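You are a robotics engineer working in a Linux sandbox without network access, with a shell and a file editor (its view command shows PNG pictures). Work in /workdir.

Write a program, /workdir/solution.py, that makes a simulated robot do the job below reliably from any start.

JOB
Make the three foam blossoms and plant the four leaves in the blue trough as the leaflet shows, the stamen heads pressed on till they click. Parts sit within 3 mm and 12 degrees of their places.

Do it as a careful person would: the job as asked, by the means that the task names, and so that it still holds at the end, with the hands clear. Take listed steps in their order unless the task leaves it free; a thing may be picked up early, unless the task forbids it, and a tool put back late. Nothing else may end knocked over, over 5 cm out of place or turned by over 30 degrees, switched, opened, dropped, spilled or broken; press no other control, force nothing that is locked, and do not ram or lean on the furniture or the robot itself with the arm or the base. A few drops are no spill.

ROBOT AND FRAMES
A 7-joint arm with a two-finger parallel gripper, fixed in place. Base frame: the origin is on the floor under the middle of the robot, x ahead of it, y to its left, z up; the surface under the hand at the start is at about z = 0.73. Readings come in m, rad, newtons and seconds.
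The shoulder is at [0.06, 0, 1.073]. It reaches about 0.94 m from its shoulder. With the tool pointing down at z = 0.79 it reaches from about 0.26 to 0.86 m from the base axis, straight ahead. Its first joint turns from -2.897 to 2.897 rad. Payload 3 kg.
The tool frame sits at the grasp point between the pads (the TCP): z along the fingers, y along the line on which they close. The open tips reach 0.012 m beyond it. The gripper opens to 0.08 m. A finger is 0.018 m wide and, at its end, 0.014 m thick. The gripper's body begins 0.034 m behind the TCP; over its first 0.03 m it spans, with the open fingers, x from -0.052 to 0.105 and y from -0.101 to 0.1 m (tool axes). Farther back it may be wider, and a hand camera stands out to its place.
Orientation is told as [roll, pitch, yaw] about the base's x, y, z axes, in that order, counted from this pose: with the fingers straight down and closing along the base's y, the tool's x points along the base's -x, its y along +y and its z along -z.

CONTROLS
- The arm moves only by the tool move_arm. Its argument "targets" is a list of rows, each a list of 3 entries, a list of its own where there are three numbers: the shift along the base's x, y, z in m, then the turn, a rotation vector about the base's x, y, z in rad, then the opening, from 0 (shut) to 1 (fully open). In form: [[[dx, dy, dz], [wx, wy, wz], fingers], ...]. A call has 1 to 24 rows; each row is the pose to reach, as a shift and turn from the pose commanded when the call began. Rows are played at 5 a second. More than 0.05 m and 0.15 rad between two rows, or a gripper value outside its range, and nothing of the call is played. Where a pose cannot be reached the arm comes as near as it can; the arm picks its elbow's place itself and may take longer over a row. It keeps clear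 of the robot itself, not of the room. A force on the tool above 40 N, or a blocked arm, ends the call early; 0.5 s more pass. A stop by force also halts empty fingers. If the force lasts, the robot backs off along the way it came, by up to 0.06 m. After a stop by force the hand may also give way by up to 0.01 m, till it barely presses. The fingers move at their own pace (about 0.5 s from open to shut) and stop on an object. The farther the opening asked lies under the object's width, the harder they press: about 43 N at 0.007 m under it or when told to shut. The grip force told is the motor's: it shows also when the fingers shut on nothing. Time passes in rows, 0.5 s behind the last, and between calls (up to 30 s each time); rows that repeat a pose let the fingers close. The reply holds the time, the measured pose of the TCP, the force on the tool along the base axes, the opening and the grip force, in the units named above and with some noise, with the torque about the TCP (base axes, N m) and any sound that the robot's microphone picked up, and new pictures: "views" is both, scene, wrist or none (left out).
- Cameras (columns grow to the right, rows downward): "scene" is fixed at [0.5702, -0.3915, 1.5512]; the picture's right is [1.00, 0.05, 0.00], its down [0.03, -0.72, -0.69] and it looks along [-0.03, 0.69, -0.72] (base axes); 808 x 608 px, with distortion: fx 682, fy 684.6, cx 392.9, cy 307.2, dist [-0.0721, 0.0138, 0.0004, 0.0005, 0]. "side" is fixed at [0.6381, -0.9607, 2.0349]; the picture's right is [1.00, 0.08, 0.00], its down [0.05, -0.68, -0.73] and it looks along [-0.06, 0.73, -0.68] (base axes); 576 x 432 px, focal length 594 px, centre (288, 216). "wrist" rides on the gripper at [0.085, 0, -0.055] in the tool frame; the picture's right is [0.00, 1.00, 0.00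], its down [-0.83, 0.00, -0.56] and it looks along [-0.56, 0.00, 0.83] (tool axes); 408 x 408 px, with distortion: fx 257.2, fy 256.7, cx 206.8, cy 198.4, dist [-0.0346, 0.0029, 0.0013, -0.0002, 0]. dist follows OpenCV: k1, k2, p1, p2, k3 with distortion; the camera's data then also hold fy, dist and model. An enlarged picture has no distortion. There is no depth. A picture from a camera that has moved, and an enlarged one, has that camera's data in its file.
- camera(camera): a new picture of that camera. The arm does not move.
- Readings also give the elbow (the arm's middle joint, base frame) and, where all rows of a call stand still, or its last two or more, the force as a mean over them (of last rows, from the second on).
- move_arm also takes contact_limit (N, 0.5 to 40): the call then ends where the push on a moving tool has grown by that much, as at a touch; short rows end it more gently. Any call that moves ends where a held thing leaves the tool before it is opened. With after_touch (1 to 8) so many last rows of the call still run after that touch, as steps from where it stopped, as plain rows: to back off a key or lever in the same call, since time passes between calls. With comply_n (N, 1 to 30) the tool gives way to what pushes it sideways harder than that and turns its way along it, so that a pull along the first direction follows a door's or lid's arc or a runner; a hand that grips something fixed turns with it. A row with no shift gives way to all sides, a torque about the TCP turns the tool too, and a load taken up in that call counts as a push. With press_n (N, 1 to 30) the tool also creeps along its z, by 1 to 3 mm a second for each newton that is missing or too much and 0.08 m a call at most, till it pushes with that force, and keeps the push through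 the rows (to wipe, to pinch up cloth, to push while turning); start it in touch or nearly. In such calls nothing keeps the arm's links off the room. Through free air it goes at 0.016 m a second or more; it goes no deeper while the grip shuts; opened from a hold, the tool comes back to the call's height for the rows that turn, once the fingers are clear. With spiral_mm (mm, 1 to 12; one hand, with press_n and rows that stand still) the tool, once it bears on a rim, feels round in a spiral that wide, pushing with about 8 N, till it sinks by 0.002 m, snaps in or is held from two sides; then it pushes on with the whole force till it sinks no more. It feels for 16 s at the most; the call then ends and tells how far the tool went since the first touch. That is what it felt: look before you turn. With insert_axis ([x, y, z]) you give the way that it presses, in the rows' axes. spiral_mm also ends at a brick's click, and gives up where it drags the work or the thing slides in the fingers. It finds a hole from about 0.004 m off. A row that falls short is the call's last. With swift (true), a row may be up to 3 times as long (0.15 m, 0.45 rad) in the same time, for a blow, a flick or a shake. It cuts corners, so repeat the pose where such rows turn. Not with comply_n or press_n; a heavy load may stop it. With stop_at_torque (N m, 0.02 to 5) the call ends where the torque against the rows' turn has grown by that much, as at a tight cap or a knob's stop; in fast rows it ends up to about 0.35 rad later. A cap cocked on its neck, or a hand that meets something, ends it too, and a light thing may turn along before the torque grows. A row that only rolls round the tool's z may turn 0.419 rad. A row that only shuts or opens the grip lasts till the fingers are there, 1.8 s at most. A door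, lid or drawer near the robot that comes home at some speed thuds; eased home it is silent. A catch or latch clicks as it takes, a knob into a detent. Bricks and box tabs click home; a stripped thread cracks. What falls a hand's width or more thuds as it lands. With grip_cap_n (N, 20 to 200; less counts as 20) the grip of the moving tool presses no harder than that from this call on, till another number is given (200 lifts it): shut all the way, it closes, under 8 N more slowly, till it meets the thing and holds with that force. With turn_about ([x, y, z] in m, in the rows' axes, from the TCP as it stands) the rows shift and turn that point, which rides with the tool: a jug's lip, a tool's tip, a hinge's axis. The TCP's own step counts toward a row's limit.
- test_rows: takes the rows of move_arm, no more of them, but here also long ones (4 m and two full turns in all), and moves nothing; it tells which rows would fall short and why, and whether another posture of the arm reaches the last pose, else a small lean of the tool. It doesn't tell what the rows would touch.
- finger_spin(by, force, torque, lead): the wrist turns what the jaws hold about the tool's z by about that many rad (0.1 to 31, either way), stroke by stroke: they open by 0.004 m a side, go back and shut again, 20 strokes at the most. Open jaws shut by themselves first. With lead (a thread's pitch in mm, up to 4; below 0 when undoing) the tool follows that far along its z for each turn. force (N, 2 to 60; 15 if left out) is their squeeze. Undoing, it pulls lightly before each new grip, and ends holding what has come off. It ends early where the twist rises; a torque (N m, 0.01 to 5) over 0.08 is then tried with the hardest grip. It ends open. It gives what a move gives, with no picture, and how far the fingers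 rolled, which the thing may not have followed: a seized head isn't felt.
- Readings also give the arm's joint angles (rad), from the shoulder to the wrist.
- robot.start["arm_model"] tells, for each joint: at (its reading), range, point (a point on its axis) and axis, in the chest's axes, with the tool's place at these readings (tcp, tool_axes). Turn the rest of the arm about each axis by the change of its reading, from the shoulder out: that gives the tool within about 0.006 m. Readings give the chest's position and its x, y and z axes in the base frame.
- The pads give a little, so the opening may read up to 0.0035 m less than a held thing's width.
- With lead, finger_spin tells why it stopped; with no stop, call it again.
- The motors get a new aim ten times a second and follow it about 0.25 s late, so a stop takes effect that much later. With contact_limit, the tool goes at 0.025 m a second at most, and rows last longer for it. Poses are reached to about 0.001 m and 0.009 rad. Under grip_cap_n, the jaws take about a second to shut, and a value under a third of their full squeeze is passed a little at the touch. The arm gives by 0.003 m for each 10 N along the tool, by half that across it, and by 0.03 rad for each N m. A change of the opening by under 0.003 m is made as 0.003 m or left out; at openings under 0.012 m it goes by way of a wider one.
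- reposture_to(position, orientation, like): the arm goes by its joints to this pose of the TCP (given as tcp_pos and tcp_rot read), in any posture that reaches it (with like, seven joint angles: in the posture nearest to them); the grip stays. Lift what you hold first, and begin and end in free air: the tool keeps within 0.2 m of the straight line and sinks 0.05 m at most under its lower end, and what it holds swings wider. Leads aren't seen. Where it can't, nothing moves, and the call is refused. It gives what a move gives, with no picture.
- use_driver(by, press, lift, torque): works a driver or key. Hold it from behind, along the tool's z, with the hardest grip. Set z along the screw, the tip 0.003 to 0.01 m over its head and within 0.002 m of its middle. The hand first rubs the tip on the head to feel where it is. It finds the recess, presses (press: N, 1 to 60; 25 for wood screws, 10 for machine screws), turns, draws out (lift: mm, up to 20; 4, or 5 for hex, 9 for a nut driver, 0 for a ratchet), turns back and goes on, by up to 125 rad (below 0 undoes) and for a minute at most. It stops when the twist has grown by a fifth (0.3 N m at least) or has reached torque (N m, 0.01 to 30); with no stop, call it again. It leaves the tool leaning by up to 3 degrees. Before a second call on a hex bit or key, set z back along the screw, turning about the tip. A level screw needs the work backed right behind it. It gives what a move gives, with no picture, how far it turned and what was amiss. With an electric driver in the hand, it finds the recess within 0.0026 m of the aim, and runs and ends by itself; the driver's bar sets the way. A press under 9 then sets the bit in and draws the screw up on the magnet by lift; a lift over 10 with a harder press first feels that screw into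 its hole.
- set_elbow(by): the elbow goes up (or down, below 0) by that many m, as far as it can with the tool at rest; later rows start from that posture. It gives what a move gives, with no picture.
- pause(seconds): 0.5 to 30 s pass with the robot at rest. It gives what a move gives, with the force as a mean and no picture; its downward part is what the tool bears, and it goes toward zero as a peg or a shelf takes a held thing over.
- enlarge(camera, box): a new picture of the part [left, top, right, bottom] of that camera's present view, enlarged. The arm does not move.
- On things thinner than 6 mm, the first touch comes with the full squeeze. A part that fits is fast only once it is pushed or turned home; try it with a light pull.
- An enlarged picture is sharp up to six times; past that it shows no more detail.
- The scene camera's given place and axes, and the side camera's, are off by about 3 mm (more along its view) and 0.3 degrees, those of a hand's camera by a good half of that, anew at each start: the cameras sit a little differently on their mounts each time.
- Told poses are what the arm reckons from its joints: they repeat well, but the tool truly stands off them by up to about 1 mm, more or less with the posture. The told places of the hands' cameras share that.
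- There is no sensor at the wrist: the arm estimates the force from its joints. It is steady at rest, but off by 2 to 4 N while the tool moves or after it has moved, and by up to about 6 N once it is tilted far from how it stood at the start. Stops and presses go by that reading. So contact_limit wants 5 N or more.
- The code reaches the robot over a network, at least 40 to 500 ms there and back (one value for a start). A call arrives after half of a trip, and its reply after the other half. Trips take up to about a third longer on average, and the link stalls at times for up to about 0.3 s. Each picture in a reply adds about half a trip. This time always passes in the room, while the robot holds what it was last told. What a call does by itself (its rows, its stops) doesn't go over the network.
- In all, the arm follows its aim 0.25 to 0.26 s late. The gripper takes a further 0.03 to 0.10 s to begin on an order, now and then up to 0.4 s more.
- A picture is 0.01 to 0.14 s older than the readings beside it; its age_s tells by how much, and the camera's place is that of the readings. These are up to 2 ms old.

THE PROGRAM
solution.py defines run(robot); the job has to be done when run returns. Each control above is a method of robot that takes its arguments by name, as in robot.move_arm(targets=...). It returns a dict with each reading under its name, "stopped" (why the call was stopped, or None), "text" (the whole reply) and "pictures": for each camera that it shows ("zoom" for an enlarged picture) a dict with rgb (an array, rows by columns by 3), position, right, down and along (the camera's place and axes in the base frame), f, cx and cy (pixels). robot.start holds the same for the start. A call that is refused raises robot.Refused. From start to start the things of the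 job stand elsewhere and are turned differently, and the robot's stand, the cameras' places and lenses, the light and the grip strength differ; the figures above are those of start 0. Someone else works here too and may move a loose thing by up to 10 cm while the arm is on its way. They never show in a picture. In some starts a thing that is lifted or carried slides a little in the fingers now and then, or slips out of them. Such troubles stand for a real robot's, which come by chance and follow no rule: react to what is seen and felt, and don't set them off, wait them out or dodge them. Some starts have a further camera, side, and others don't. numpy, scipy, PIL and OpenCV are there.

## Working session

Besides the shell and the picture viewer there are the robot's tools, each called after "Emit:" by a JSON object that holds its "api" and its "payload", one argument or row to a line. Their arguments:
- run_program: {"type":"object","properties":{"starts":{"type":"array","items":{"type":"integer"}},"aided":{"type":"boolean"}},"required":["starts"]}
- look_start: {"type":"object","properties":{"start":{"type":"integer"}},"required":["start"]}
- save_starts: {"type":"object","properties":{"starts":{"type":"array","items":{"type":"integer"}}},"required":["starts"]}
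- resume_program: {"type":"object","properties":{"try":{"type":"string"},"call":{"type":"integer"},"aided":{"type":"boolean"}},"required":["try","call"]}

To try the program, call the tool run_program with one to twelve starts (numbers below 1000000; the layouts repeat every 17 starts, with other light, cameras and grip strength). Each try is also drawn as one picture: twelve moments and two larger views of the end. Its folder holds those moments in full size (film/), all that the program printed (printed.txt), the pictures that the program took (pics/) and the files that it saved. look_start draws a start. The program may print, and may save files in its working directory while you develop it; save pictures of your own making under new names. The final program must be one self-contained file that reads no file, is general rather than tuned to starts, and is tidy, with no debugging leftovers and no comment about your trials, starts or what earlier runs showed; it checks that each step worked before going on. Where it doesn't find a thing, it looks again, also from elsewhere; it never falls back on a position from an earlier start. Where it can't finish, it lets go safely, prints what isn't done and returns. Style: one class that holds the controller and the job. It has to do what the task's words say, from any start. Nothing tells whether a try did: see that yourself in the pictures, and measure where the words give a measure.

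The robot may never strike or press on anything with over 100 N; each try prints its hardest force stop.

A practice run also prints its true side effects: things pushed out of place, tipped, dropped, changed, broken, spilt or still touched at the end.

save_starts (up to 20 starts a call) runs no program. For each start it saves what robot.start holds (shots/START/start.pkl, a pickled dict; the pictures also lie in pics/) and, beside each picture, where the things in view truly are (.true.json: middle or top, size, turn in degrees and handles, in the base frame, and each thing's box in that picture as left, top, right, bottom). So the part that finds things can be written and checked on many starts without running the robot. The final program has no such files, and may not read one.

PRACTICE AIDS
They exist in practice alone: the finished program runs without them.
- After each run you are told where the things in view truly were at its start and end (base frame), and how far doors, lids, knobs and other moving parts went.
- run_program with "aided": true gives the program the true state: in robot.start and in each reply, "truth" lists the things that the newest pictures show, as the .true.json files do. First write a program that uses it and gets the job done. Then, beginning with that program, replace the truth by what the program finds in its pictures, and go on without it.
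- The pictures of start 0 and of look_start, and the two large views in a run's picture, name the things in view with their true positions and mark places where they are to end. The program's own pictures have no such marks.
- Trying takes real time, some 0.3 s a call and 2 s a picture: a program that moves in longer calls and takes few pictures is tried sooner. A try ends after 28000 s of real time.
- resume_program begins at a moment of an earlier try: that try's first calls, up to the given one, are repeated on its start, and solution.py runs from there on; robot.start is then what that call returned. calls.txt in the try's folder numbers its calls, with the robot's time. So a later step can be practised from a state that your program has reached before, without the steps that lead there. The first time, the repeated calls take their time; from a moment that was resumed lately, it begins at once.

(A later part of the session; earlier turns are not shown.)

```bash
cd /workdir && cat src/b_kit.py; cat src/j_grasp.py
```

```text
# ---------------------------------------------------------------- the kit (mm)
# The trough's frame: origin in the middle of the soil, x along it to the right, y towards the leaflet.

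HOLES = ((-125, -30), (-45, -30), (45, -30), (125, -30))
LEAF_HEADINGS = (-145, -105, -75, -35)
STEMS = ((-95, 22, 30), (0, 22, 48), (95, 22, 30))
PIN_LENGTH, LEAF_PIN, SHANK = 40.3, 16 * MM, 12 * MM
LAYERS = ("calyx", "large", "medium", "small")
NAMES = dict(leaf="leaf", calyx="calyx", large="large petal layer", medium="medium petal layer",
             small="small petal layer", head="stamen head")
LAYER_HEADINGS = dict(calyx=0, large=0, medium=36, small=0)
HUBS = dict(calyx=(7.55, 11.8), large=(6.2, 7.2), medium=(6.2, 7.2), small=(6.2, 7.2))
# A blade: its thickness, its cupping, and along its rib the radius, the height and the half width.
BLADES = dict(
    calyx=(0.6, 0.19, [(5.3, 9.7, 3.5), (7.1, 9.8, 4.5), (8.9, 9.7, 4.7), (11.2, 9.4, 4.0), (13.6, 9.0, 2.7),
                       (15.3, 8.6, 1.5), (16.5, 8.3, 0.6), (17.1, 8.1, 0.1)]),
    large=(0.95, 0.1, [(5.0, 1.3, 2.5), (9.3, 1.3, 6.5), (13.6, 1.8, 8.3), (19.2, 3.2, 10.1), (24.4, 5.8, 10.6),
                       (27.6, 8.7, 8.4), (29.3, 11.1, 5.0), (30.0, 12.3, 0.6)]),
    medium=(0.95, 0.1, [(3.9, 0.9, 2.5), (8.0, 1.2, 5.3), (12.0, 1.9, 7.0), (17.1, 3.7, 8.8), (21.4, 6.9, 8.8),
                        (23.7, 10.3, 6.7), (24.5, 12.9, 4.1), (24.6, 14.2, 0.6)]),
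    small=(0.95, 0.12, [(3.6, 1.1, 2.0), (7.2, 1.1, 4.3), (10.8, 2.0, 5.8), (15.0, 4.5, 7.3), (18.1, 8.2, 6.9),
                        (19.6, 11.5, 5.1), (20.0, 14.0, 3.2), (20.1, 15.2, 0.4)]),
    leaf=(0.8, 0.16, [(1.1, 9.5, 2.5), (8.3, 14.1, 9.1), (15.9, 17.8, 12.9), (26.6, 21.6, 13.6), (37.7, 23.8, 10.2),
                      (46.2, 24.4, 5.9), (51.9, 24.2, 2.3), (54.7, 24.0, 0.3)]))


def blade(kind, degrees=0):
    thickness, cupping, stations = BLADES[kind]
    radius, height, half = np.array(stations).T[:, :, None]
    slope = np.arctan2(np.gradient(height, axis=0), np.gradient(radius, axis=0))
    across = np.array([-1, -0.5, 0, 0.5, 1, 1, 0.5, 0, -0.5, -1])
    lift = cupping * half * across ** 2 + np.repeat([0.5, -0.5], 5) * thickness
    points = np.dstack([radius - np.sin(slope) * lift, half * across, height + np.cos(slope) * lift])
    return surface(apply(spin(degrees), points), closed=True)


def part_mesh(kind):
    if kind == "leaf":
        return mesh([lathe([(0, -16), (1.55, -16), (3, -14), (3, 0), (6, 0), (6, 17), (4, 20), (0, 20)], sides=16),
                     blade(kind)], 1.5)
    if kind == "head":
        return mesh([lathe([(2.2, 1), (3.2, 0), (5.6, 0), (6.1, 0.5), (6.1, 8.1), (6, 8.1), (5.6, 10.9), (4.9, 10.9),
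                            (7.7, 21), (7.1, 22.2), (3.6, 23.6), (0, 24.4)])], 1.0)
    radius, height = HUBS[kind]
    hub = lathe([(2.18, 0), (radius, 0), (radius, height), (2.18, height), (2.18, 0)])
    return mesh([hub] + [blade(kind, 72 * k) for k in range(5)], 1.5)


def trough_mesh():
    def outline(length, width, radius, z):
        return [(sx * (length - radius) + radius * np.cos(a), sy * (width - radius) + radius * np.sin(a), z)
                for k, (sx, sy) in enumerate([(1, 1), (-1, 1), (-1, -1), (1, -1)])
                for a in (np.linspace(0, 1, 5) + k) * np.pi / 2]
    pieces = [surface([outline(147, 50, 12, -40), outline(147, 50, 12, 0), outline(142.8, 45.8, 7.9, 0)], closed=True),
              surface([outline(142.8, 45.8, 7.9, -0.01), outline(0.04, 0.04, 0.02, -0.01)], closed=True)]
    pieces += [lathe([(5.25, 0), (3.2, 0)], hole, 16) for hole in HOLES]
    return mesh(pieces + stem_pieces(), 3)


def stem_pieces():
    return [lathe([(2.9, 0), (2.9, z - 5), (5.6, z), (1.75, z), (1.75, z + PIN_LENGTH - 2), (0.4, z + PIN_LENGTH)],
                  (x, y), 12) for x, y, z in STEMS]


MODELS = {kind: part_mesh(kind) for kind in LAYERS + ("leaf", "head")}
MODELS.update(trough=trough_mesh(), stems=mesh(stem_pieces(), 1))


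# ---------------------------------------------------------------- ways to hold the parts (mm and degrees)

PAD, SIGHT_TO_PADS, SIDE_ON = box_corners(FINGER[0])[:, ::2], unit([-85, 0, 63]), 50


def pinches(sides, leans, pasts, lows):
    """Tool poses in a part's frame that close across its axis, each with the camera on either hand: coming from a
    side, leaning so far off the axis, the pads reaching so far past the axis and so low along it."""
    side, lean, past, low = [a.ravel() for a in np.meshgrid(sides, leans, pasts, lows)]
    tools, rounds = np.tile(np.eye(4), (2, len(side), 1, 1))
    tools[:, :3, :3] = Rotation.from_rotvec(np.outer(np.radians(lean), [0, 1, 0])).as_matrix() @ POINTING_DOWN[:3, :3]
    tools[:, :3:2, 3] = np.column_stack([-past, low]) * MM - (tools[:, :3:2, :3:2] @ PAD.T).min(2)
    rounds[:, :3, :3] = Rotation.from_rotvec(np.outer(np.radians(side), UP)).as_matrix()
    return np.concatenate([rounds @ tools, rounds @ tools @ spin(180)])


def grasp_set(tools, cost, width, grip, spread):
    """Grasps of a place that wide, with the opening that holds it and the one with which the hand comes and goes."""
    return [Record(tools=tools, cost=cost + np.zeros(len(tools)), width=width * MM, grip=grip * MM, spread=spread * MM,
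                   askew=np.eye(4))]


def shank_grasps(span, width, grip, spread, lows):
    """Grasps of a round shank between two heights; the more of it lies on the pads, the better."""
    tools = pinches(0, range(0, 181, 10), (2.2, 3.4, 4.8, 8), lows)
    axis = carried(inverse(tools), np.outer(np.arange(*span, 0.5) * MM, UP))
    axis[..., 1] = 7 * MM
    covered = (np.clip(-box_gap(axis, FINGER[0]) / (4 * MM), 0, 1) ** 2).sum(1) / 2
    tools, cost = tools[covered > 0.7], 5 / (0.7 + covered[covered > 0.7])
    return [grasp_set(spin(side) @ tools, cost, width, grip, spread)[0] for side in range(0, 360, 10)]


def stalk_grasps():
    """Grasps of the leaf's shank with which the fingers keep off the blade even as they sink into the foam."""
    grasps = joined(shank_grasps((0, 17), 12, 0, 21, (-17, -14, -11, -9.6, -8.4, -7.2, -5, -3, 1, 3, 6)))
    points = mesh([blade("leaf")], 1).points
    root = points[np.abs(points[:, 0] - 7.5 * MM) < 2.6 * MM]
    gaps = [points_gap(tools, 6.3 * MM, 0.012, root) for tools in np.array_split(grasps.tools, 50)]
    return [chosen(grasps, np.concatenate(gaps) > 0)]


def sight_angle(tools):
    """How far the camera looks off the axis of a stamen head that is gripped so; it must see it from the side
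    to tell how it leans."""
    return np.degrees(np.arccos(np.abs(tools[..., 2, :3] @ SIGHT_TO_PADS)))


def brush_grasps(least):
    """Grasps of the stamen head's brush with which the camera looks at least so far off its axis."""
    grasps = joined(shank_grasps((11, 23), 17, 0, 25, (0, 3, 6, 9, 11)))
    aside = sight_angle(grasps.tools)
    return rated(grasps, np.where(aside > least, (np.maximum(0, 60 - aside) / 25) ** 2, np.inf))


def blade_grasps():
    """Grasps of the leaf by the faces of its blade, from all round."""
    tools = [pose(np.array([radius, 0, height]) * MM) @ turn([0, -np.radians(slope), 0]) @ spin(side)
             @ turn([np.pi / 2, 0, 0]) @ pose(UP * (past * MM - PAD_TIP)) @ spin(flip)
             for radius, height, slope in ((17, 19, 23), (27, 22.5, 16), (37, 24.5, 8)) for side in range(0, 360, 10)
             for past in (-2, 2) for flip in (0, 180)]
    return grasp_set(np.array(tools), 1, 1.5, 0, 16)


def rough_grasps(points, T):
    """Pinches at any slant with a part's widest points on the pads: good enough to move it where there is room.
    Foam slips off unless these points lie farther from the pads' edges than they are pressed in."""
    turns = np.array([spin(yaw) @ POINTING_DOWN @ turn([roll, pitch, 0]) for yaw in range(0, 360, 10)
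                      for roll in np.linspace(-0.36, 0.36, 7) for pitch in np.linspace(-0.75, 0.75, 11)])
    tools = inverse(pose(axes=T[:3, :3])) @ turns
    local = points @ tools[:, :3, :3]
    ends = [np.average(local, 1, np.exp(side * local[..., 1:2] / (0.4 * MM)) * np.ones(3)) for side in (-1, 1)]
    span, middle = np.abs(ends[1] - ends[0]) / MM, (ends[0] + ends[1]) / 2
    skew, grasps = np.hypot(span[:, 0], span[:, 2]) / span[:, 1], []
    for aside in (-6, -3, 0, 3, 6):
        for past in (1.5, 2.5, 4, 4.7, 5.4, 6.1, 7):
            margin = np.minimum(PAD_HALF / MM - abs(aside) - span[:, 0] / 2, past - span[:, 2] / 2)
            good = (margin > 0) & (skew < 0.5)
            placed = tools[good]
            placed[:, :3, 3] = np.einsum("nij,nj->ni", placed[:, :3, :3],
                                         middle[good] + [aside * MM, 0, past * MM - PAD_TIP])
            width = span[good, 1] + 0.8
            cost = 4 * skew[good] + 3 / (1 + margin[good]) + 0.6 * np.maximum(0, 0.105 * width - margin[good]) ** 2
            grasps += grasp_set(placed, cost, width, 0.86 * width, width + 6)
    return joined(grasps)


def slanted(grasps, rolls, yaws):
    """The grasps with the pads set askew and the fingers opened just enough: the part comes into line as they close."""
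    pivot, skewed = pose(UP * 0.008), []
    for roll, yaw in [(roll, yaw) for roll in rolls for yaw in yaws]:
        width = grasps.width + 0.016 * np.hypot(roll, yaw) ** 1.3 * np.where(grasps.width < 3 * MM, 1.8, 1)
        askew = pivot @ turn([roll, 0, yaw]) @ inverse(pivot)
        skewed.append(Record(tools=grasps.tools @ askew, askew=askew, grip=grasps.grip, width=width,
                             spread=width + 6 * MM, cost=grasps.cost + 1 + 3 * np.hypot(roll, yaw)))
    return joined(skewed)


def makeshift_grasps(part):
    """Sets of grasps, each less sure than the last, for a part that is hard to get at."""
    if part.kind == "head":
        yield brush_grasps(20)
    if part.kind != "leaf":
        yield rough_grasps(MODELS[part.kind].hull, part.pose)
        return
    yield slanted(GRASPS["leaf"], (-0.4, 0, 0.4), (-0.4, 0, 0.4))
    yield slanted(joined(blade_grasps()), np.linspace(-0.5, 0.5, 11), np.linspace(-0.8, 0.8, 9))
    points = mesh([blade("leaf")], 1).points
    yield joined([rough_grasps(spread_out(points[np.abs(points[:, 0] - radius * MM) < 4 * MM], 40), part.pose)
                  for radius in (17, 23, 29, 36)])


def rim_grasps(side, low, width, grip, leans=(0, 9, 18, 27), aside=0.0):
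    """Grasps of a layer by its rim: upright, and, for one that lies on its face, from its back."""
    grasps = []
    for lean, height in [(lean, low - lean / 12) for lean in leans] + [(180, -5), (168, -7), (156, -8)]:
        past = (PAD_HALF * abs(np.cos(np.radians(lean))) + 0.006 * np.sin(np.radians(lean))) / MM
        tools = np.concatenate([pinches(np.arange(5) * 72 + side + half, lean, past + sign * aside, height + up)
                                for half, sign in ((0, -1), (180, 1)) for up in (0, 1.5)])
        for roll in (0, -9, 9):
            cost = ((min(lean, 180 - lean) / 22) ** 2 + abs(roll) / 8
                    + 0.1 * (tools[:, 2, 3] - tools[:, 2, 3].min()) / MM)
            grasps += grasp_set(tools @ pose(UP * 0.005) @ turn([np.radians(roll), 0, 0]) @ pose(UP * -0.005), cost,
                                width, grip, 1.05 * width + 10)
    return grasps


def joined(grasps):
    shapes = dict(tools=(4, 4), askew=(4, 4), cost=(), width=(), grip=(), spread=())
    return Record(**{name: np.concatenate([np.resize(vars(each)[name], (len(each.tools), *shape)) for each in grasps])
                     for name, shape in shapes.items()})


def chosen(grasps, index):
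    return Record(**{name: values[index] for name, values in vars(grasps).items()})


def rated(grasps, cost):
    """The grasps with a further cost, less those for which it is endless."""
    return chosen(Record(**{**vars(grasps), "cost": grasps.cost + cost}), np.isfinite(cost))


def clear_of(kind, grasps):
    """Those grasps with which the fingers keep off the rest of the part as they come and as they close."""
    points, gaps = spread_out(MODELS[kind].points, 200), [[]]
    for first in range(0, len(grasps.cost), 500):
        some = chosen(grasps, slice(first, first + 500))
        closed = np.maximum(some.width + 2 * MM, 5.5 * MM)
        gaps.append(np.min([points_gap(some.tools @ pose(UP * -back), narrow, some.spread, points)
                            for back, narrow in ((0, closed), (0.012, some.spread), (0.024, some.spread))], 0))
    gap = np.concatenate(gaps)
    return rated(grasps, np.where(gap > 0, np.maximum(0, 1 - gap / MM), np.inf))


GRASPS = dict(
    calyx=joined(rim_grasps(0, 3.2, 32.6, 30.1, aside=1)), large=joined(rim_grasps(90, 4, 56.5, 47, (0, 9, 18))),
    medium=joined(rim_grasps(90, 6, 47, 39, (0, 9, 18))), small=joined(rim_grasps(90, 7, 38.3, 33.2)),
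    leaf=clear_of("leaf", joined(stalk_grasps() + blade_grasps())),
    head=brush_grasps(SIDE_ON))


# Poses with the open fingers on either side of a planted leaf's blade.
FORKS = clear_of("leaf", joined(grasp_set(pinches(0, range(-15, 76, 15), -18, 15), 0, 27.2, 38, 38)))
FORK_PLAY = np.degrees((38 - 27.2) / 2 / 27)


def pinch_point(kind, seat):
    """The point of a part, seated so in the fingers, about which it may swivel."""
    if kind == "leaf":
        return inverse(seat)[:3, 3]
    points = MODELS[kind].hull
    return np.mean([np.average(points, 0, np.exp(side * apply(seat, points)[:, 1] / MM)) for side in (-1, 1)], 0)


def without_holes(view, trough):
    """The view with the trough's holes blanked out, as their rims would pass for the end of a leaf's pin."""
    depth = view.depth.copy()
    for hole in HOLES:
        rim = apply(trough, [np.r_[hole, 0] * MM + 6.5 * MM * bearing(degrees) for degrees in range(0, 360, 30)])
        if in_picture(view, pixels(view, rim)).any():
            cv2.fillConvexPoly(depth, pixels(view, rim).astype(np.int32), 0)
    return Record(**{**vars(view), "depth": depth})


def held_fit(kind, seat, view, squash, measured):
    """Fits a part in the fingers, which may have slid down or swivelled from its seat there. The picture tells little
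    of its distance, so that is left to the seat of a head or calyx, and to the measured seat of a leaf."""
    leaf, axes, pivot = kind == "leaf", view.tool[:3, :3], pinch_point(kind, seat)
    pinch = dict(twist=6, pivot=pivot, axis=axes[:, 1], squash=squash, squash_doubt=0.1 * squash + 1e-5)
    ways = dict(leaf=dict(shift=2), calyx=dict(shift=(0.1, 1, 1), axes=axes),
                head=dict(shift=(1.2, 1.2, 0.15), reaches=FINE_REACHES)).get(kind, dict(shift=(1.2, 1.2, 0.8)))
    best, good = Record(fit=-1), dict(leaf=0.86, calyx=0.86, head=0.7).get(kind, 0.78)
    if leaf and measured:
        fit = refine(MODELS[kind], view.tool @ seat, [view], shift=(0.4, 1, 0.4), axes=axes, tilt=2, **pinch)
        best = Record(pose=fit.pose, fit=fit.fit + 0.03, seat=inverse(view.tool) @ fit.pose)
    for drop, tip in [(drop, tip) for drop in (0, 3, 6, 10, -3) for tip in (0, -0.15, 0.15, -0.3, 0.3, -0.47, 0.47)]:
        if best.fit > good:
            break
        guess = nudged(view.tool @ seat, np.r_[-UP * drop * MM, axes[:, 1] * tip], pivot)
        fit = Record(pose=guess)
        for _ in range(1 + leaf):
            fit = refine(MODELS[kind], fit.pose, [view], tilt=6, **pinch, **ways)
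        if fit.fit > best.fit + (0.01 if leaf else 0.05):
            best = Record(pose=fit.pose, fit=fit.fit, seat=inverse(view.tool) @ (fit.pose if leaf else guess))
    return best


def lean_cost(arm, tools):
    """A first, quick rating of the tool's poses: upright is best; out of reach or in the table won't do."""
    cost, index = np.full(len(tools), np.inf), np.flatnonzero((tools[:, 2, 2] < 0) & within_reach(arm, tools))
    ends = carried(tools[index], np.array([(-PAD_HALF, 0, PAD_TIP), (PAD_HALF, 0, PAD_TIP), (0.1, 0, -0.05)]))
    index = index[room_gap(ends).min(1) > 0]
    cost[index] = (np.degrees(np.arccos(np.minimum(-tools[index, 2, 2], 1))) / 60) ** 2
    return cost


def backed_off(tools, share=1.0):
    """The poses drawn back along the fingers: twice as far if these lie low, as a leaf's blade may rest on them."""
    out = np.array(tools)
    out[..., :3, 3] -= out[..., :3, 2] * share * APPROACH * (1 + (out[..., 2:3, 2] > -0.5))
    return out


def swung(T, point, degrees):
    """T turned about the upright through the point."""
    return pose(point) @ spin(degrees) @ pose(-point) @ T


def between_pads(tools, spread, points):
    """Whether the fingers would catch one of the points as they close, at each pose."""
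    local = (points - tools[:, None, :3, 3]) @ tools[:, :3, :3]
    return np.any((np.abs(local[..., 1]) < spread[:, None] / 2) & (box_gap(local * [1, 0, 1], FINGER[0]) < MM), 1)


def crowding_cost(tools, spread, fixed, loose):
    """Rates the room that the open hand has at the poses, and on its way out along the fingers."""
    cost = np.zeros(len(tools))
    for share, wanted in ((0, 0.5), (0.17, 2.5), (0.5, 4), (1, 6)):
        left = np.flatnonzero(np.isfinite(cost))
        for index in np.array_split(left, len(left) // 2000 + 1):
            out = backed_off(tools[index], share)
            gap, brush = hand_gap(out, spread[index], fixed) / MM, nearby_gap(out, spread[index], loose) / MM
            cost[index] += np.where((gap > 0.3) & (brush > -5),
                                    np.maximum(0, 1 - gap / wanted) + np.maximum(0, 1 - brush / 3) ** 2, np.inf)
    return cost


# ---------------------------------------------------------------- where the parts go

APPROACH, HOVER, HEAD_HEIGHT = 35 * MM, 9 * MM, 24.7 * MM
LANE = boxes((-150, 150, 50, 160, -60, 100))[0]
# Where to try for a hole or a pin, one after another: along the camera's sight and across it.
TRIES = np.array([(0, 0), (1, 0), (-1.1, 0), (2.1, 0), (0.3, 1.1), (0.3, -1.1), (3.1, 0), (-2.1, 0)]) * MM
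# The share of the tolerances that a part may use when it is put in, and before it is worth taking out again.
AT_FIRST, AT_LAST = 0.75, 0.96
SEATS = dict(calyx=0, large=11.9, medium=18.5, small=25.3, head=32.5)
# How high over its seat a part may be let go (mm), the best first.
RELEASES = dict(leaf=(0,), calyx=(1.5, 4, 7), large=(3, 6, 9), medium=(3, 6, 9), small=(3, 6, 8), head=(1.6,))
# How a part may be laid down, and what that costs. A layer let go on its edge drops on its back.
RESTS = dict(leaf=[(turn([side * np.radians(tilt), 0, 0]) @ spin(side * roll), cost) for side in (-1, 1)
                   for tilt, roll, cost in ((90, 20, 0), (90, 5, 2), (110, 10, 3), (130, 10, 4), (65, 15, 3))],
             head=[(turn([0, 1.48, 0]) @ spin(roll), 0) for roll in range(0, 360, 20)],
             **dict.fromkeys(LAYERS, [(np.eye(4), 0)] + [(turn([0, tilt, 0]) @ spin(roll), 2 + 2 * tilt)
                                                         for tilt in (0.9, 1.25, 1.5) for roll in range(0, 72, 18)]))


def make_slots():
    """The places of all parts, in the leaflet's order. The left leaf is the last, as its hole is the best stand."""
    slots = [Record(kind="leaf", name=f"leaf {k + 1}", mouth=0.0, below=None,
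                    pose=pose(np.r_[HOLES[k], 0] * MM) @ spin(LEAF_HEADINGS[k])) for k in (3, 2, 1, 0)]
    for kind in SEATS:
        for k, (x, y, z) in enumerate(STEMS):
            slots.append(Record(kind=kind, name=f"{NAMES[kind]} of blossom {k + 1}", mouth=(z + PIN_LENGTH) * MM,
                                pose=pose(np.array([x, y, z + SEATS[kind]]) * MM) @ spin(LAYER_HEADINGS.get(kind, 0)),
                                below=slots[-len(STEMS)] if kind != "calyx" else None))
    return slots


def anywhere(part):
    """A slot that stands for any free place on the mat."""
    return Record(kind=part.kind, name=None, pose=part.pose, below=None)


def make_target(T, cost, role, mouth):
    """A pose in which to let a part go, the way out from there, and how far along it the part comes to the mouth."""
    return Record(pose=T, cost=cost, role=role, rise=max(0.0, mouth - T[2, 3]), way=UP if role == "rest" else T[:3, 2])


def is_at(kind, T, place, share):
    """Whether a part keeps within that share of the tolerances. A stamen head may still be waiting to be pressed on,
    which may turn the layers under it by a few degrees more."""
    return (distance(T, place) < (3 * share + (kind == "head")) * MM
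            and np.hypot(*tilt_and_twist(kind, T, place)) < (12 - 3.3 * (kind in LAYERS)) * share)


def home_targets(slot, trough):
    mouth = slot.mouth + (LEAF_PIN if slot.kind == "leaf" else 0)
    return [make_target(shifted(trough @ slot.pose, UP * height * MM) @ spin(yaw), 0.4 * k, "home", mouth)
            for k, height in enumerate(RELEASES[slot.kind]) for yaw in range(0, 360, max(20, SYMMETRY[slot.kind]))]


def stand_targets(trough):
    """A leaf stuck into a hole, if need be leaning; best turned so that it can be taken again from above."""
    targets, above = [], pinches(180, 0, 3.6, 6)
    for place in (pose(np.r_[hole, 0] * MM) @ spin(yaw) for hole in HOLES for yaw in range(0, 360, 20)):
        cramped = hand_gap(place @ above, 0.021, STEM_POINTS).max() < 3 * MM
        targets += [make_target(trough @ place @ turn(bearing(side * 110 + 90) * np.radians(tilt)),
                                2 + 3 * cramped + (tilt / 10) ** 2, "stand", LEAF_PIN)
                    for tilt, side in [(0, 1)] + [(tilt, side) for tilt in (5, 9, 12, 16) for side in (-1, 1)]]
    return targets


def pairings(targets, grasps, pairs):
    """For numbered pairs of a target and a grasp: the tool's poses, and how far a leaf must stay out of a stand
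    for the pads to clear the soil."""
    target, grasp = np.divmod(pairs, len(grasps.cost))
    tools = targets.poses[target] @ grasps.tools[grasp]
    lowest = tools[:, 2, 3] + PAD_TIP * tools[:, 2, 2] - np.abs(tools[:, 2, :2]) @ [PAD_HALF, 0.017]
    lifts = np.maximum(0.5 * MM, MM - lowest) * targets.stands[target]
    tools[:, :3, 3] += lifts[:, None] * targets.poses[target, :3, 2]
    return tools, lifts


def rest_targets(part, spots):
    """The part laid down at the spots, in a handy way or else as it lies now."""
    targets = []
    for rest, cost in RESTS[part.kind] + [(pose(axes=part.pose[:3, :3]), 6)]:
        points = apply(rest, MODELS[part.kind].hull)
        resting = shifted(rest, -np.r_[points[:, :2].mean(0), points[:, 2].min()])
        targets += [make_target(pose(spot + UP * drop * MM) @ spin(yaw) @ resting,
                                15 + cost + 0.3 * k + drop / 2, "rest", -1)
                    for k, spot in enumerate(spots) for yaw in range(0, 360, 60) for drop in (1.2, 5)]
    return targets
```

```bash
cd /workdir && cat src/g_room.py src/p_ctrl.py
```

```text
# ---------------------------------------------------------------- room and hand as boxes (built in mm)

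def boxes(*rows):
    """Boxes from rows of x, y and z ranges."""
    return np.array(rows, float).reshape(-1, 3, 2) * MM


def box_gap(points, box):
    gap = -np.inf
    for k in range(3):
        gap = np.maximum(gap, np.maximum(box[k, 0] - points[..., k], points[..., k] - box[k, 1]))
    return gap


def box_corners(box):
    return np.array(np.meshgrid(*box)).reshape(3, -1).T


def chain_points(corners, spacing):
    """Points along a line through the corners."""
    corners = np.array(corners, float)
    return np.concatenate([np.linspace(a, b, int(np.linalg.norm(b - a) / spacing) + 2)
                           for a, b in zip(corners, corners[1:])]) * MM


def top_edges(box, spacing):
    return chain_points(box_corners(box)[[1, 3, 7, 5, 1]] / MM, spacing)


def screened(eye, points, solids):
    """Whether a box stands between the eye and each point."""
    sight = points - eye
    ends = (solids + [MM, -MM] - eye[..., None, :, None]) / np.where(sight == 0, 1e-9, sight)[..., None, :, None]
    near, far = ends.min(-1).max(-1), ends.max(-1).min(-1)
    return np.any((near < far) & (far > 0) & (near < 1), -1)


# The work place, in the trough's frame. The bench's box juts out, so that the hand never dips below its front edge.
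BENCH, MAT, TROUGH, RACK, *CLOTH, WALL = ROOM = boxes(
    (-1500, 1500, -400, 450, -800, -46), (-420, 380, -190, 130, -60, -40), (-147, 147, -50, 50, -60, 0),
    (186, 214, -149, 90, -60, -22), (280, 345, 215, 290, -60, -22), (345, 400, 192, 260, -60, -24),
    (295, 490, 255, 420, -60, 20), (-2000, 2000, 440, 600, -800, 1500))
BENCH_FRONT = -248 * MM
RACK_HOLES = ((200, -135), (200, -65), (200, 5), (200, 75))
PEGS = ((335, 20), (335, -50), (335, -120))
EDGES = np.concatenate([top_edges(MAT, 8), top_edges(RACK, 5)] + [top_edges(box, 15) for box in CLOTH]
                       + [chain_points([(x, y, -40), (x, y, -33)], 4) for x, y in PEGS])
# The leaflet leans back, and may stand more to the left or to the right: its frame is sheared, its middle always there.
SHEAR = np.array([[1, 0, 0, 0], [0, 1, 0.577, 0.151 - 0.577 * BENCH[2, 1]], [0, 0, 1, 0], [0, 0, 0, 1]])
LEAFLET, LEAFLET_MIDDLE = boxes((-210, 210, 0, 200, -46, 211), (-180, 150, 0, 400, -60, 215))
MODELS["leaflet"] = mesh([surface(apply(SHEAR, box_corners(LEAFLET)[:4]).reshape(2, 2, 3) / MM)], 6)
STEM_POINTS = np.concatenate([chain_points([(x + side, y - side, 0), (x - side, y + side, z + PIN_LENGTH)], 4)
                              for x, y, z in STEMS for side in (-2, 2)])
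TROUGH_POINTS = np.concatenate([STEM_POINTS, top_edges(TROUGH, 5)])
# In the tool's frame: a finger (y counted from its pad), and the rest of the hand.
FINGER = boxes((-8.75, 8.75, 0, 14, -5, 12), (-10, 10, 5, 20, -14, -5), (-11, 11, 10, 26, -34, -14))
PALM = boxes((-23, 23, -102, 102, -60, -34), (-29, 29, -102, 102, -110, -60), (-52, 0, -18, 18, -86, -45),
             (60, 108, -15, 15, -86, -47), (0, 90, -10, 10, -105, -62), (-46, 46, -100, 100, -155, -108))
HAND_CORNERS = np.concatenate([box_corners(box) for box in (*PALM, boxes((-9, 9, -54, 54, 0, 12))[0])])
POINTING_DOWN = pose(axes=np.diag([-1.0, 1.0, -1.0]))
PALM_MARGIN, ARM_MARGIN, PAD_TIP, PAD_HALF, FULL_OPENING = 5 * MM, 12 * MM, 12 * MM, 8.75 * MM, 80 * MM


def finger_boxes(opening):
    right = FINGER + np.array([0, opening / 2, 0])[:, None]
    left = right.copy()
    left[:, 1] = -right[:, 1, ::-1]
    return np.concatenate([right, left])


def room_gap(points):
    return np.min([box_gap(points, box) for box in ROOM]
                  + [0.85 * box_gap(apply(inverse(SHEAR), points), LEAFLET_MIDDLE)], 0)


def leaflet_ends(box):
    """Points of the leaflet's face to the left and right of its middle."""
    across = np.r_[np.arange(box[0, 0], LEAFLET_MIDDLE[0, 0], 0.013),
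                   np.arange(box[0, 1], LEAFLET_MIDDLE[0, 1], -0.013)]
    return apply(SHEAR, [(x, 0, z) for x in across for z in np.linspace(*box[2], 20)])


def support_height(points):
    """The height of what lies under each point."""
    return np.max([np.where(box_gap(points * [1, 1, 0] + UP * box[2, 0], box) <= 0, box[2, 1], BENCH[2, 1])
                   for box in (MAT, TROUGH, RACK)], 0)


def carried(tools, points):
    """Points of the tool's frame, for each of the tool's poses."""
    return points @ tools[:, :3, :3].transpose(0, 2, 1) + tools[:, None, :3, 3]


def points_gap(tools, narrow, wide, points):
    """How far the hand keeps from the points, at each pose and any opening from narrow to wide."""
    if not len(points):
        return np.ones(len(tools))
    local = ((points - tools[:, None, :3, 3]) @ tools[:, :3, :3]).astype(np.float32)
    local[..., 1] = np.abs(local[..., 1])
    gaps = [box_gap(local, box).min(1) - PALM_MARGIN for box in PALM]
    narrow, wide = np.reshape(narrow, (-1, 1)) / 2, np.reshape(wide, (-1, 1)) / 2
    local[..., 1] -= np.clip(local[..., 1] - 7 * MM, narrow, wide)
    return np.min(gaps + [box_gap(local, box).min(1) for box in FINGER], 0)


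def nearby_gap(tools, opening, points):
    """As points_gap, for many poses and points: those far from the hand are left out."""
    gap, opening = np.ones(len(tools)), np.broadcast_to(opening, len(tools))
    for first in range(0, len(tools), 30):
        batch = slice(first, first + 30)
        hull = carried(tools[batch], HAND_CORNERS).reshape(-1, 3)
        near = points[box_gap(points, np.column_stack([hull.min(0), hull.max(0)])) < 0.03]
        gap[batch] = points_gap(tools[batch], opening[batch], opening[batch], near)
    return gap


def hand_gap(tools, opening, things):
    """How far the hand keeps from the room and from the points of things, at each pose."""
    opening = np.broadcast_to(opening, len(tools))
    spread = opening[:, None, None] / 2 * tools[:, None, :3, 1]
    corners = np.concatenate([box_corners(box) for box in FINGER])
    fingers = np.hstack([carried(tools, corners) + spread, carried(tools, corners * [1, -1, 1]) - spread])
    palm = carried(tools, np.concatenate([box_corners(box) for box in PALM]))
    gap = np.minimum(room_gap(fingers).min(1), room_gap(palm).min(1) - PALM_MARGIN)
    free = gap > -2 * MM
    gap[free] = np.minimum(gap[free], nearby_gap(tools[free], opening[free], np.concatenate([EDGES, things])))
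    return gap


def arm_gap(arm, postures, things):
    """How far the forearm and the wrist keep from the room, the mast and the points of things."""
    tools, points, axes = forward(arm, postures)
    elbow, wrist = points[:, 3], points[:, 4]
    balls = np.stack([elbow + (wrist - elbow) * share for share in (0, 0.25, 0.5, 0.75, 1)]
                     + [wrist + side * 0.065 * axes[:, 5] for side in (-1, 1)]
                     + [tools[:, :3, 3] - back * tools[:, :3, 2] for back in (0.252, 0.207, 0.162)], 1)
    radii = np.array([90, 75, 70, 70, 62, 55, 55, 55, 60, 52]) * MM
    nearest = np.minimum(cKDTree(things).query(balls)[0], np.linalg.norm((balls - arm.mast)[..., :2], axis=2) - 0.035)
    return (np.minimum(room_gap(balls), nearest) - radii).min(1) - ARM_MARGIN


# ---------------------------------------------------------------- the controller and the job

# Where to look for loose parts (mm), and where the hand rests at the end, in the trough's frame.
SURVEY = ((-440, 60), (-440, -160), (-250, -160), (-250, 60), (0, 90), (-70, -160), (110, -160), (240, 70),
          (290, -160), (430, -160), (430, 70))
PARKING = np.array([0, -160, 220]) * MM


class Trouble(Exception):
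    """A step that could not be done as planned."""


class Impasse(Exception):
    """Something that ends the job, as no further try could help."""


class Florist:
    """The controller and the job. Poses are kept in the frame in which the trough was found,
    which stands at self.world in the robot's base frame."""

    def __init__(self, robot):
        self.robot = robot
        self.trough, self.clicks, self.bumps = np.eye(4), 0, 0
        self.mount, self.bias, self.zeros = np.eye(4), np.zeros(6), np.zeros(7)
        self.set_world(np.eye(4), robot.start)
        self.lens = robot.start["pictures"]["wrist"]
        self.camera = inverse(self.tool) @ make_view(self.lens).told
        self.opening = FULL_OPENING
        self.loose, self.planted, self.held, self.awkward = [], {}, None, []
        self.leaflet = LEAFLET + np.array([(-60, 40), (0, 0), (0, 0)]) * MM
        self.random = np.random.default_rng(0)

    # ------------------------------------------------------------ moving

    def set_world(self, world, reply):
        self.world, self.arm = world, make_arm(self.robot.start, world)
        self.note(reply)

    def true_pose(self, told, posture):
        """Where the tool is, given its told pose in the base frame, as the joints' zeros are a little off."""
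        reckoned, true = forward(self.arm, np.array([posture, posture + self.zeros]))[0]
        return true @ inverse(reckoned) @ inverse(self.world) @ told

    def note(self, reply):
        self.reply, self.posture = reply, np.array(reply["joint angles"])
        self.told = pose(reply["tcp_pos"], Rotation.from_euler("xyz", reply["tcp_rot"]).as_matrix()) @ POINTING_DOWN
        self.tool = self.true_pose(self.told, self.posture)
        self.clicks += bool(re.search("heard:.*(snap|click)", reply.get("text", "")))

    def move(self, goal, pace=0.04, rest=0, leeway=0.01, **limits):
        """Goes straight to the goal, at so many metres a row. False if it was stopped by a touch."""
        for _ in range(8):
            shift = self.world[:3, :3] @ (goal[:3, 3] - self.tool[:3, 3])
            roll = self.world[:3, :3] @ rotation_between(self.tool, goal)
            count = int(max(np.linalg.norm(shift) / pace, np.linalg.norm(roll) / 0.14)) + 1
            shares = np.minimum(np.arange(1, count + rest + 1) / count, 1)[:24]
            rows = [[list(shift * share), list(roll * share), self.opening / FULL_OPENING] for share in shares]
            self.note(self.robot.move_arm(targets=rows, **limits))
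            stopped = self.reply["stopped"]
            if stopped and "held thing" not in stopped:
                return False
            if not stopped and shares[-1] == 1:
                break
        if distance(self.tool, goal) > leeway:
            raise Trouble("a pose is out of reach")
        return True

    def align(self, goal):
        """Comes as near to the goal as the arm can."""
        for _ in range(4):
            if not self.move(goal, 0.005, 1) or distance(self.tool, goal) < 0.45 * MM:
                break

    def step(self, rise, rows=3, **limits):
        """Shifts the arm's aim up or down, wherever the tool itself has got to."""
        row = [[0, 0, rise], [0, 0, 0], self.opening / FULL_OPENING]
        self.note(self.robot.move_arm(targets=[row] * rows, **limits))

    def set_fingers(self, opening, force=20):
        self.opening = float(np.clip(opening, 0, FULL_OPENING))
        for _ in range(4):
            self.step(0, 5, grip_cap_n=force)
            if not self.reply["stopped"]:
                break

    def fixed_points(self):
        return np.concatenate([apply(self.trough, TROUGH_POINTS), leaflet_ends(self.leaflet)]
                              + [part_points(part) for part in self.planted.values()])

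    def loose_points(self, but=None):
        return np.concatenate([np.zeros((0, 3))] + [part_points(part) for part in self.loose if part is not but])

    def things(self):
        """Points of the stems and of all parts that are not in the hand."""
        return np.concatenate([self.fixed_points(), self.loose_points()])

    def path_gap(self, path):
        """The least room along a path of postures, relative to what is wanted there."""
        steps = np.concatenate([np.linspace(a, b, int(np.abs(b - a).max() / 0.025) + 2)
                                for a, b in zip(path, path[1:])])
        tools, things = forward(self.arm, steps)[0], self.things()
        gap = np.minimum(hand_gap(tools, self.opening, things), arm_gap(self.arm, steps, things))
        if self.held:
            load = carried(tools, part_points(self.held, self.held.in_hand)[::3])
            gap = np.minimum(gap, np.minimum(room_gap(load), cKDTree(things).query(load)[0] - 3 * MM).min(1))
        gone = np.r_[0, np.cumsum(np.abs(np.diff(steps, axis=0)).max(1))]
        wanted = np.minimum(0.03, np.minimum(gap[0] + 0.1 * gone, gap[-1] + 0.1 * (gone[-1] - gone)))
        return float((gap - wanted).min())

    def raised(self, posture, height):
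        tool = forward(self.arm, posture[None])[0][0]
        inward = unit((self.arm.points[0] - tool[:3, 3]) * [1, 1, 0])
        return solve(self.arm, shifted(tool, (UP + 0.15 * inward) * height), posture[None], 15)[0][0]

    def arch(self, first, last):
        """Postures in short steps after the first, up to the last, with which the tool does not sag."""
        steps = np.linspace(first, last, int(np.abs(last - first).max() / 0.9) + 2)
        tools = forward(self.arm, steps)[0]
        tools[:, 2, 3] = np.maximum(tools[:, 2, 3], np.linspace(*tools[[0, -1], 2, 3], len(steps)))
        return [*solve(self.arm, tools, steps, 10, 0)[0][1:-1], last]

    def route(self, posture):
        routes = []
        for first, second in ((0, 0), (0.04, 0.04), (0.09, 0.03), (0.03, 0.09), (0.1, 0.1), (0.17, 0.17), (0.27, 0.27)):
            via = [self.raised(self.posture, first), self.raised(posture, second)] if first else []
            path = [self.posture]
            for corner in via + [posture]:
                path += self.arch(path[-1], corner)
            routes.append((self.path_gap(path), path))
            if routes[-1][0] > -3 * MM:
                return path
        gap, path = max(routes, key=lambda route: route[0])
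        if gap < -20 * MM:
            raise Trouble("no free way")
        return path

    def travel(self, posture):
        """Goes to the posture through free air, by the joints where the robot will, else in short straight moves."""
        for step in self.route(posture)[1:]:
            try:
                free = self.swing(step)
            except self.robot.Refused:
                tools = forward(self.arm, np.linspace(self.posture, step, 5)[1:])[0]
                free = all(self.move(tool, leeway=0.06) for tool in tools)
            if not free:
                self.bumps += 1
                if self.bumps > 5:
                    raise Impasse("the arm keeps meeting things that it does not know of")
                raise Trouble("the arm was stopped on its way")

    def swing(self, posture):
        """Goes to the posture by the joints. False if it was stopped by a touch. Where a part seems to leave
        the fingers, they close anew, as the foam may only have given way."""
        goal = self.world @ forward(self.arm, posture[None])[0][0] @ POINTING_DOWN
        angles = Rotation.from_matrix(goal[:3, :3]).as_euler("xyz")
        for _ in range(3):
            self.note(self.robot.reposture_to(position=list(goal[:3, 3]), orientation=list(angles), like=list(posture)))
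            if "held thing" not in (self.reply["stopped"] or ""):
                break
            self.set_fingers(self.opening)
            if self.held:
                self.check_hold()
        return not self.reply["stopped"]

    def unhook(self):
        """Where the forearm starts out round the mast: swings it clear, stretches it up and brings it to the front."""
        elbow, wrist = forward(self.arm, self.posture[None])[1][0, 3:5]
        forearm, to_mast = unit((wrist - elbow) * [1, 1, 0]), self.arm.mast - elbow
        if forearm @ to_mast < 0 or np.cross(forearm, to_mast)[2] > 0.08:
            return
        corners = np.tile(self.posture, (6, 1))
        corners[1:, 2] += 0.6
        corners[2:, 3] = 0.9
        corners[3:, [1, 3]] = 0, 0.7
        corners[4:, [0, 2]] = 0.5, 0
        corners[5] = 0.5, -0.2, 0, 2.2, 0, 1, 0.5
        for first, last in zip(corners, corners[1:]):
            for posture in np.linspace(first, last, int(np.abs(last - first).max() / 0.5) + 2)[1:]:
                with suppress(self.robot.Refused):
                    if not self.swing(posture):
                        raise Trouble("the arm was stopped on its way")

    def best_postures(self, tools, things):
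        """For each pose the easiest posture that reaches it and keeps clear, and its cost."""
        postures, reached = postures_for(self.arm, tools, self.posture)
        clear = arm_gap(self.arm, postures.reshape(-1, 7), things).reshape(reached.shape) > 0
        cost = 0.12 * np.linalg.norm(postures - self.posture, axis=2) + strain(self.arm, postures)
        cost = np.where(reached & clear, cost, np.inf)
        return postures[np.arange(len(tools)), cost.argmin(1)], cost.min(1)

    # ------------------------------------------------------------ looking

    def snap(self, point, radius):
        """An enlarged picture of the hand camera, of so many metres round the point."""
        lens, size = self.lens, len(self.lens["rgb"])
        local = apply(inverse(self.tool @ self.camera), point)
        depth = max(local[2], 0.03)
        half = int(np.clip(radius / depth * lens["f"], size / 12, size / 2))
        u, v = np.clip(local[:2] / depth * lens["f"] + [lens["cx"], lens["cy"]], half, size - half).astype(int).tolist()
        reply = self.robot.enlarge(camera="wrist", box=[u - half, v - half, u + half, v + half])
        view = make_view(reply["pictures"]["zoom"])
        view.posture, view.opening = self.posture, self.reply["grip_width"]
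        return self.placed(view)

    def placed(self, view):
        """The view with the true places of the hand and its camera, and with what may stand in its way."""
        view.tool = self.true_pose(nudged(view.told, -self.bias) @ inverse(self.camera), view.posture)
        view.eye = view.tool @ self.camera @ self.mount
        view.screens = [(view.tool, np.concatenate([finger_boxes(view.opening), PALM[:1]])),
                        (self.trough, TROUGH[None]), (np.eye(4), RACK[None]), (SHEAR, self.leaflet[None])]
        return view

    def others(self, part=None):
        """The parts whose poses are known, but for this one."""
        return [other for other in (*self.planted.values(), *self.loose) if other.sure and other is not part]

    def trough_view(self, view, trough):
        """The view with the parts left out that might be mistaken for the edges of the trough, if it stands so."""
        shown = [make_part(part.kind, trough @ inverse(self.trough) @ part.pose, True)
                 for part in self.planted.values()]
        shown += [make_part(self.held.kind, view.tool @ self.held.in_hand, True)] if self.held else []
        view = behind(view, shown + self.loose)
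        view.screens = [view.screens[0], (trough, TROUGH[None] + [6 * MM, -6 * MM]), *view.screens[2:]]
        return view

    def slack(self, point):
        """How far the trough stands off its reckoned place, which differs a little with the arm's posture;
        None if it isn't there."""
        view = self.trough_view(self.snap(point, 0.11), self.trough)
        fit = refine(MODELS["trough"], self.trough, [view], (2, 1.2, 0.7, 0.5), shift=0.6, tilt=0.01, twist=0.01)
        there = fit.fit > 0.7 and distance(fit.pose, self.trough) < 1.5 * MM
        return fit.pose[:3, 3] - self.trough[:3, 3] if there else None

    def follow_trough(self):
        """Measures the trough anew, as it stands loose, and takes along what is in it."""
        for reaches in ((0.3, 0.22), (0.4, 0.3), (0.3, 0.22)):
            views, fits = [], []
            for reach in reaches:
                views.append(self.look(self.trough[:3, 3], 0.17, reach, views, (60, 90)))
            for guess in (self.trough, inverse(self.world) @ spotted_trough(views[0], self.world).pose):
                T = levelled(trough_near(bare(views[0]), guess).pose, 0)
                fits.append(refine(MODELS["trough"], T, [self.trough_view(view, T) for view in views],
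                                   shift=1, tilt=0.01, twist=0.5))
            best = max(fits, key=lambda fit: fit.fit)
            if best.fit >= 0.6:
                shift = levelled(best.pose, 0) @ inverse(self.trough)
                for part in self.planted.values():
                    part.pose = shift @ part.pose
                self.trough = shift @ self.trough
                return
        raise Impasse("the trough was lost from sight")

    def look(self, point, radius, reach=0.16, earlier=(), slopes=(55, 90), pointing=None):
        """Takes the camera to a free place within reach of the point, unlike the earlier views, for a picture."""
        tools = np.array([spin(yaw) @ POINTING_DOWN @ turn([0, pitch, 0]) @ turn([roll, 0, 0])
                          for yaw in range(0, 360, 30) for pitch in (-0.3, 0, 0.3, 0.6, 0.9)
                          for roll in (-0.4, 0, 0.4)])
        eyes = tools @ self.camera
        tools[:, :3, 3] = point - reach * eyes[:, :3, 2] - eyes[:, :3, 3]
        sights, things = eyes[:, :3, 2], self.things()
        slope = np.degrees(np.arcsin(-sights[:, 2]))
        cost = np.abs(slope - np.clip(slope, *slopes)) / 20 + self.random.random(len(tools)) / 20
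        for view in earlier:
            cost += np.maximum(0, 40 - np.degrees(np.arccos(sights @ unit(point - view.eye[:3, 3]) * 0.999))) / 15
        if pointing is not None:
            cost += 8 * np.linalg.norm(tools[:, :3, 2] - pointing, axis=1) ** 2
        for side in ((0.02, 0, 0), (-0.02, 0, 0), (0, 0.02, 0), (0, -0.02, 0)):
            cost += screened(point - reach * sights, point + side, ROOM[2:4]) / 2
        cost += 0.1 * np.arccos(np.clip((np.einsum("nij,ij->n", tools[:, :3, :3], self.tool[:3, :3]) - 1) / 2, -1, 1))
        usable = np.flatnonzero(within_reach(self.arm, tools) & (hand_gap(tools, self.opening, things) > 0.015))
        usable = usable[np.argsort(cost[usable])[:30]]
        if len(usable):
            postures, effort = self.best_postures(tools[usable], things)
            if np.isfinite(effort.min()):
                self.travel(postures[np.argmin(cost[usable] + effort)])
                self.step(0, 1)
                return self.snap(point, radius)
        if reach > 0.45:
            raise Trouble("no place to look from")
        return self.look(point, radius, reach + 0.05, earlier, slopes, pointing)

    def find_trough(self):
        """Finds the trough with the room's cameras, then measures it and the hand camera's seat from near by."""
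        for name in ("scene", "side", "wrist"):
            if name not in self.robot.start["pictures"]:
                continue
            view = make_view(self.robot.camera(camera=name)["pictures"][name])
            best = spotted_trough(view, np.eye(4))
            if best.fit > 0.5 and self.measure_trough(levelled(best.pose, SOIL_HEIGHT)):
                view.eye = inverse(best.pose) @ view.told
                return self.find_leaflet(view)
        raise Trouble("the trough was not found")

    def measure_trough(self, world):
        """Looks at the trough with the hand leaning every way, which also tells the errors of camera and arm."""
        self.mount, self.zeros = np.eye(4), np.zeros(7)
        self.set_world(world, self.reply)
        views = [self.look(UP * 0.02, 0.15, 0.3, pointing=-UP)]
        tools = [self.told]
        self.set_world(world @ levelled(trough_near(views[0], np.eye(4)).pose, 0), self.reply)
        for lean, degrees in ((50, 50), (50, 90), (50, 130), (50, 170), (50, 220), (0, 180), (50, 270), (50, 320),
                              (50, 10), (0, 0)):
            pointing = unit(bearing(degrees) * np.tan(np.radians(lean)) - UP)
            views.append(self.look(np.array([-0.09 * bearing(degrees)[0], 0, 0.02]), 0.09, 0.18, pointing=pointing))
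            tools.append(self.told)
        self.camera, self.bias = camera_seat(tools, [view.told for view in views], self.camera)
        for _ in range(2):
            shift, seat, zeros = calibrate([bare(self.placed(view)) for view in views], self.arm)
            self.mount, self.zeros = self.mount @ seat, self.zeros + zeros
            self.set_world(self.world @ shift, self.reply)
        return edge_fit(MODELS["trough"], np.eye(4), [bare(self.placed(view)) for view in views]) > 0.7

    def find_leaflet(self, overview):
        """Narrows down the room that is left free for the leaflet."""
        views = [overview, self.look(np.array([0.19, 0.15, -0.03]), 0.1, 0.24, slopes=(60, 90))]
        views[-1].screens.pop()
        best = max((refine(MODELS["leaflet"], pose((x, 0, 0)), views, (8, 5, 3, 2), shift=4, tilt=0.3, twist=0.5)
                    for x in np.arange(-0.06, 0.04, 0.01)), key=lambda fit: fit.fit)
        if best.fit > 0.6:
            self.leaflet = LEAFLET + np.array([best.pose[0, 3] + np.array([-6, 6]) * MM, (0, 0), (0, 0)])

    def sort_out(self, views, point, radius):
        """Replaces what was known of the loose parts about the point by what the views show."""
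        self.loose = [part for part in self.loose if np.linalg.norm((middle_of(part) - point)[:2]) > radius]
        known = [make_part("stems", self.trough, True)] + self.others()
        self.loose = merged(self.loose, parts_in(views, known, self.random))

    def scan(self, point, radius=0.11):
        self.sort_out([self.look(point, 0.15, 0.27, slopes=(80, 90))], point, radius)

    def survey(self, scatter=0.0):
        """Looks over the whole work place for loose parts."""
        self.loose = []
        for x, y in SURVEY + self.random.normal(size=(len(SURVEY), 2)) * scatter:
            self.scan(np.array([x, y, -35]) * MM, 0)

    def search(self):
        """Looks everywhere again, from other places, and also round the stems."""
        self.survey(25)
        for collar in STEMS:
            self.inspect(apply(self.trough, np.array(collar) * MM))

    def inspect(self, point):
        """Finds anew, from two sides, what lies about the point."""
        views = []
        for _ in range(2):
            views.append(self.look(point, 0.06, 0.16, views))
        self.sort_out(views, point, 0.042)
        for slot in make_slots():
            if slot.kind == "head" and slot.name not in self.planted and slot.below.name in self.planted:
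                centre = self.planted[slot.below.name].pose[:3, 3]
                if np.linalg.norm(centre - point) < 0.05:
                    self.loose = merged(self.loose, heads_in_blossom(views, centre))
```

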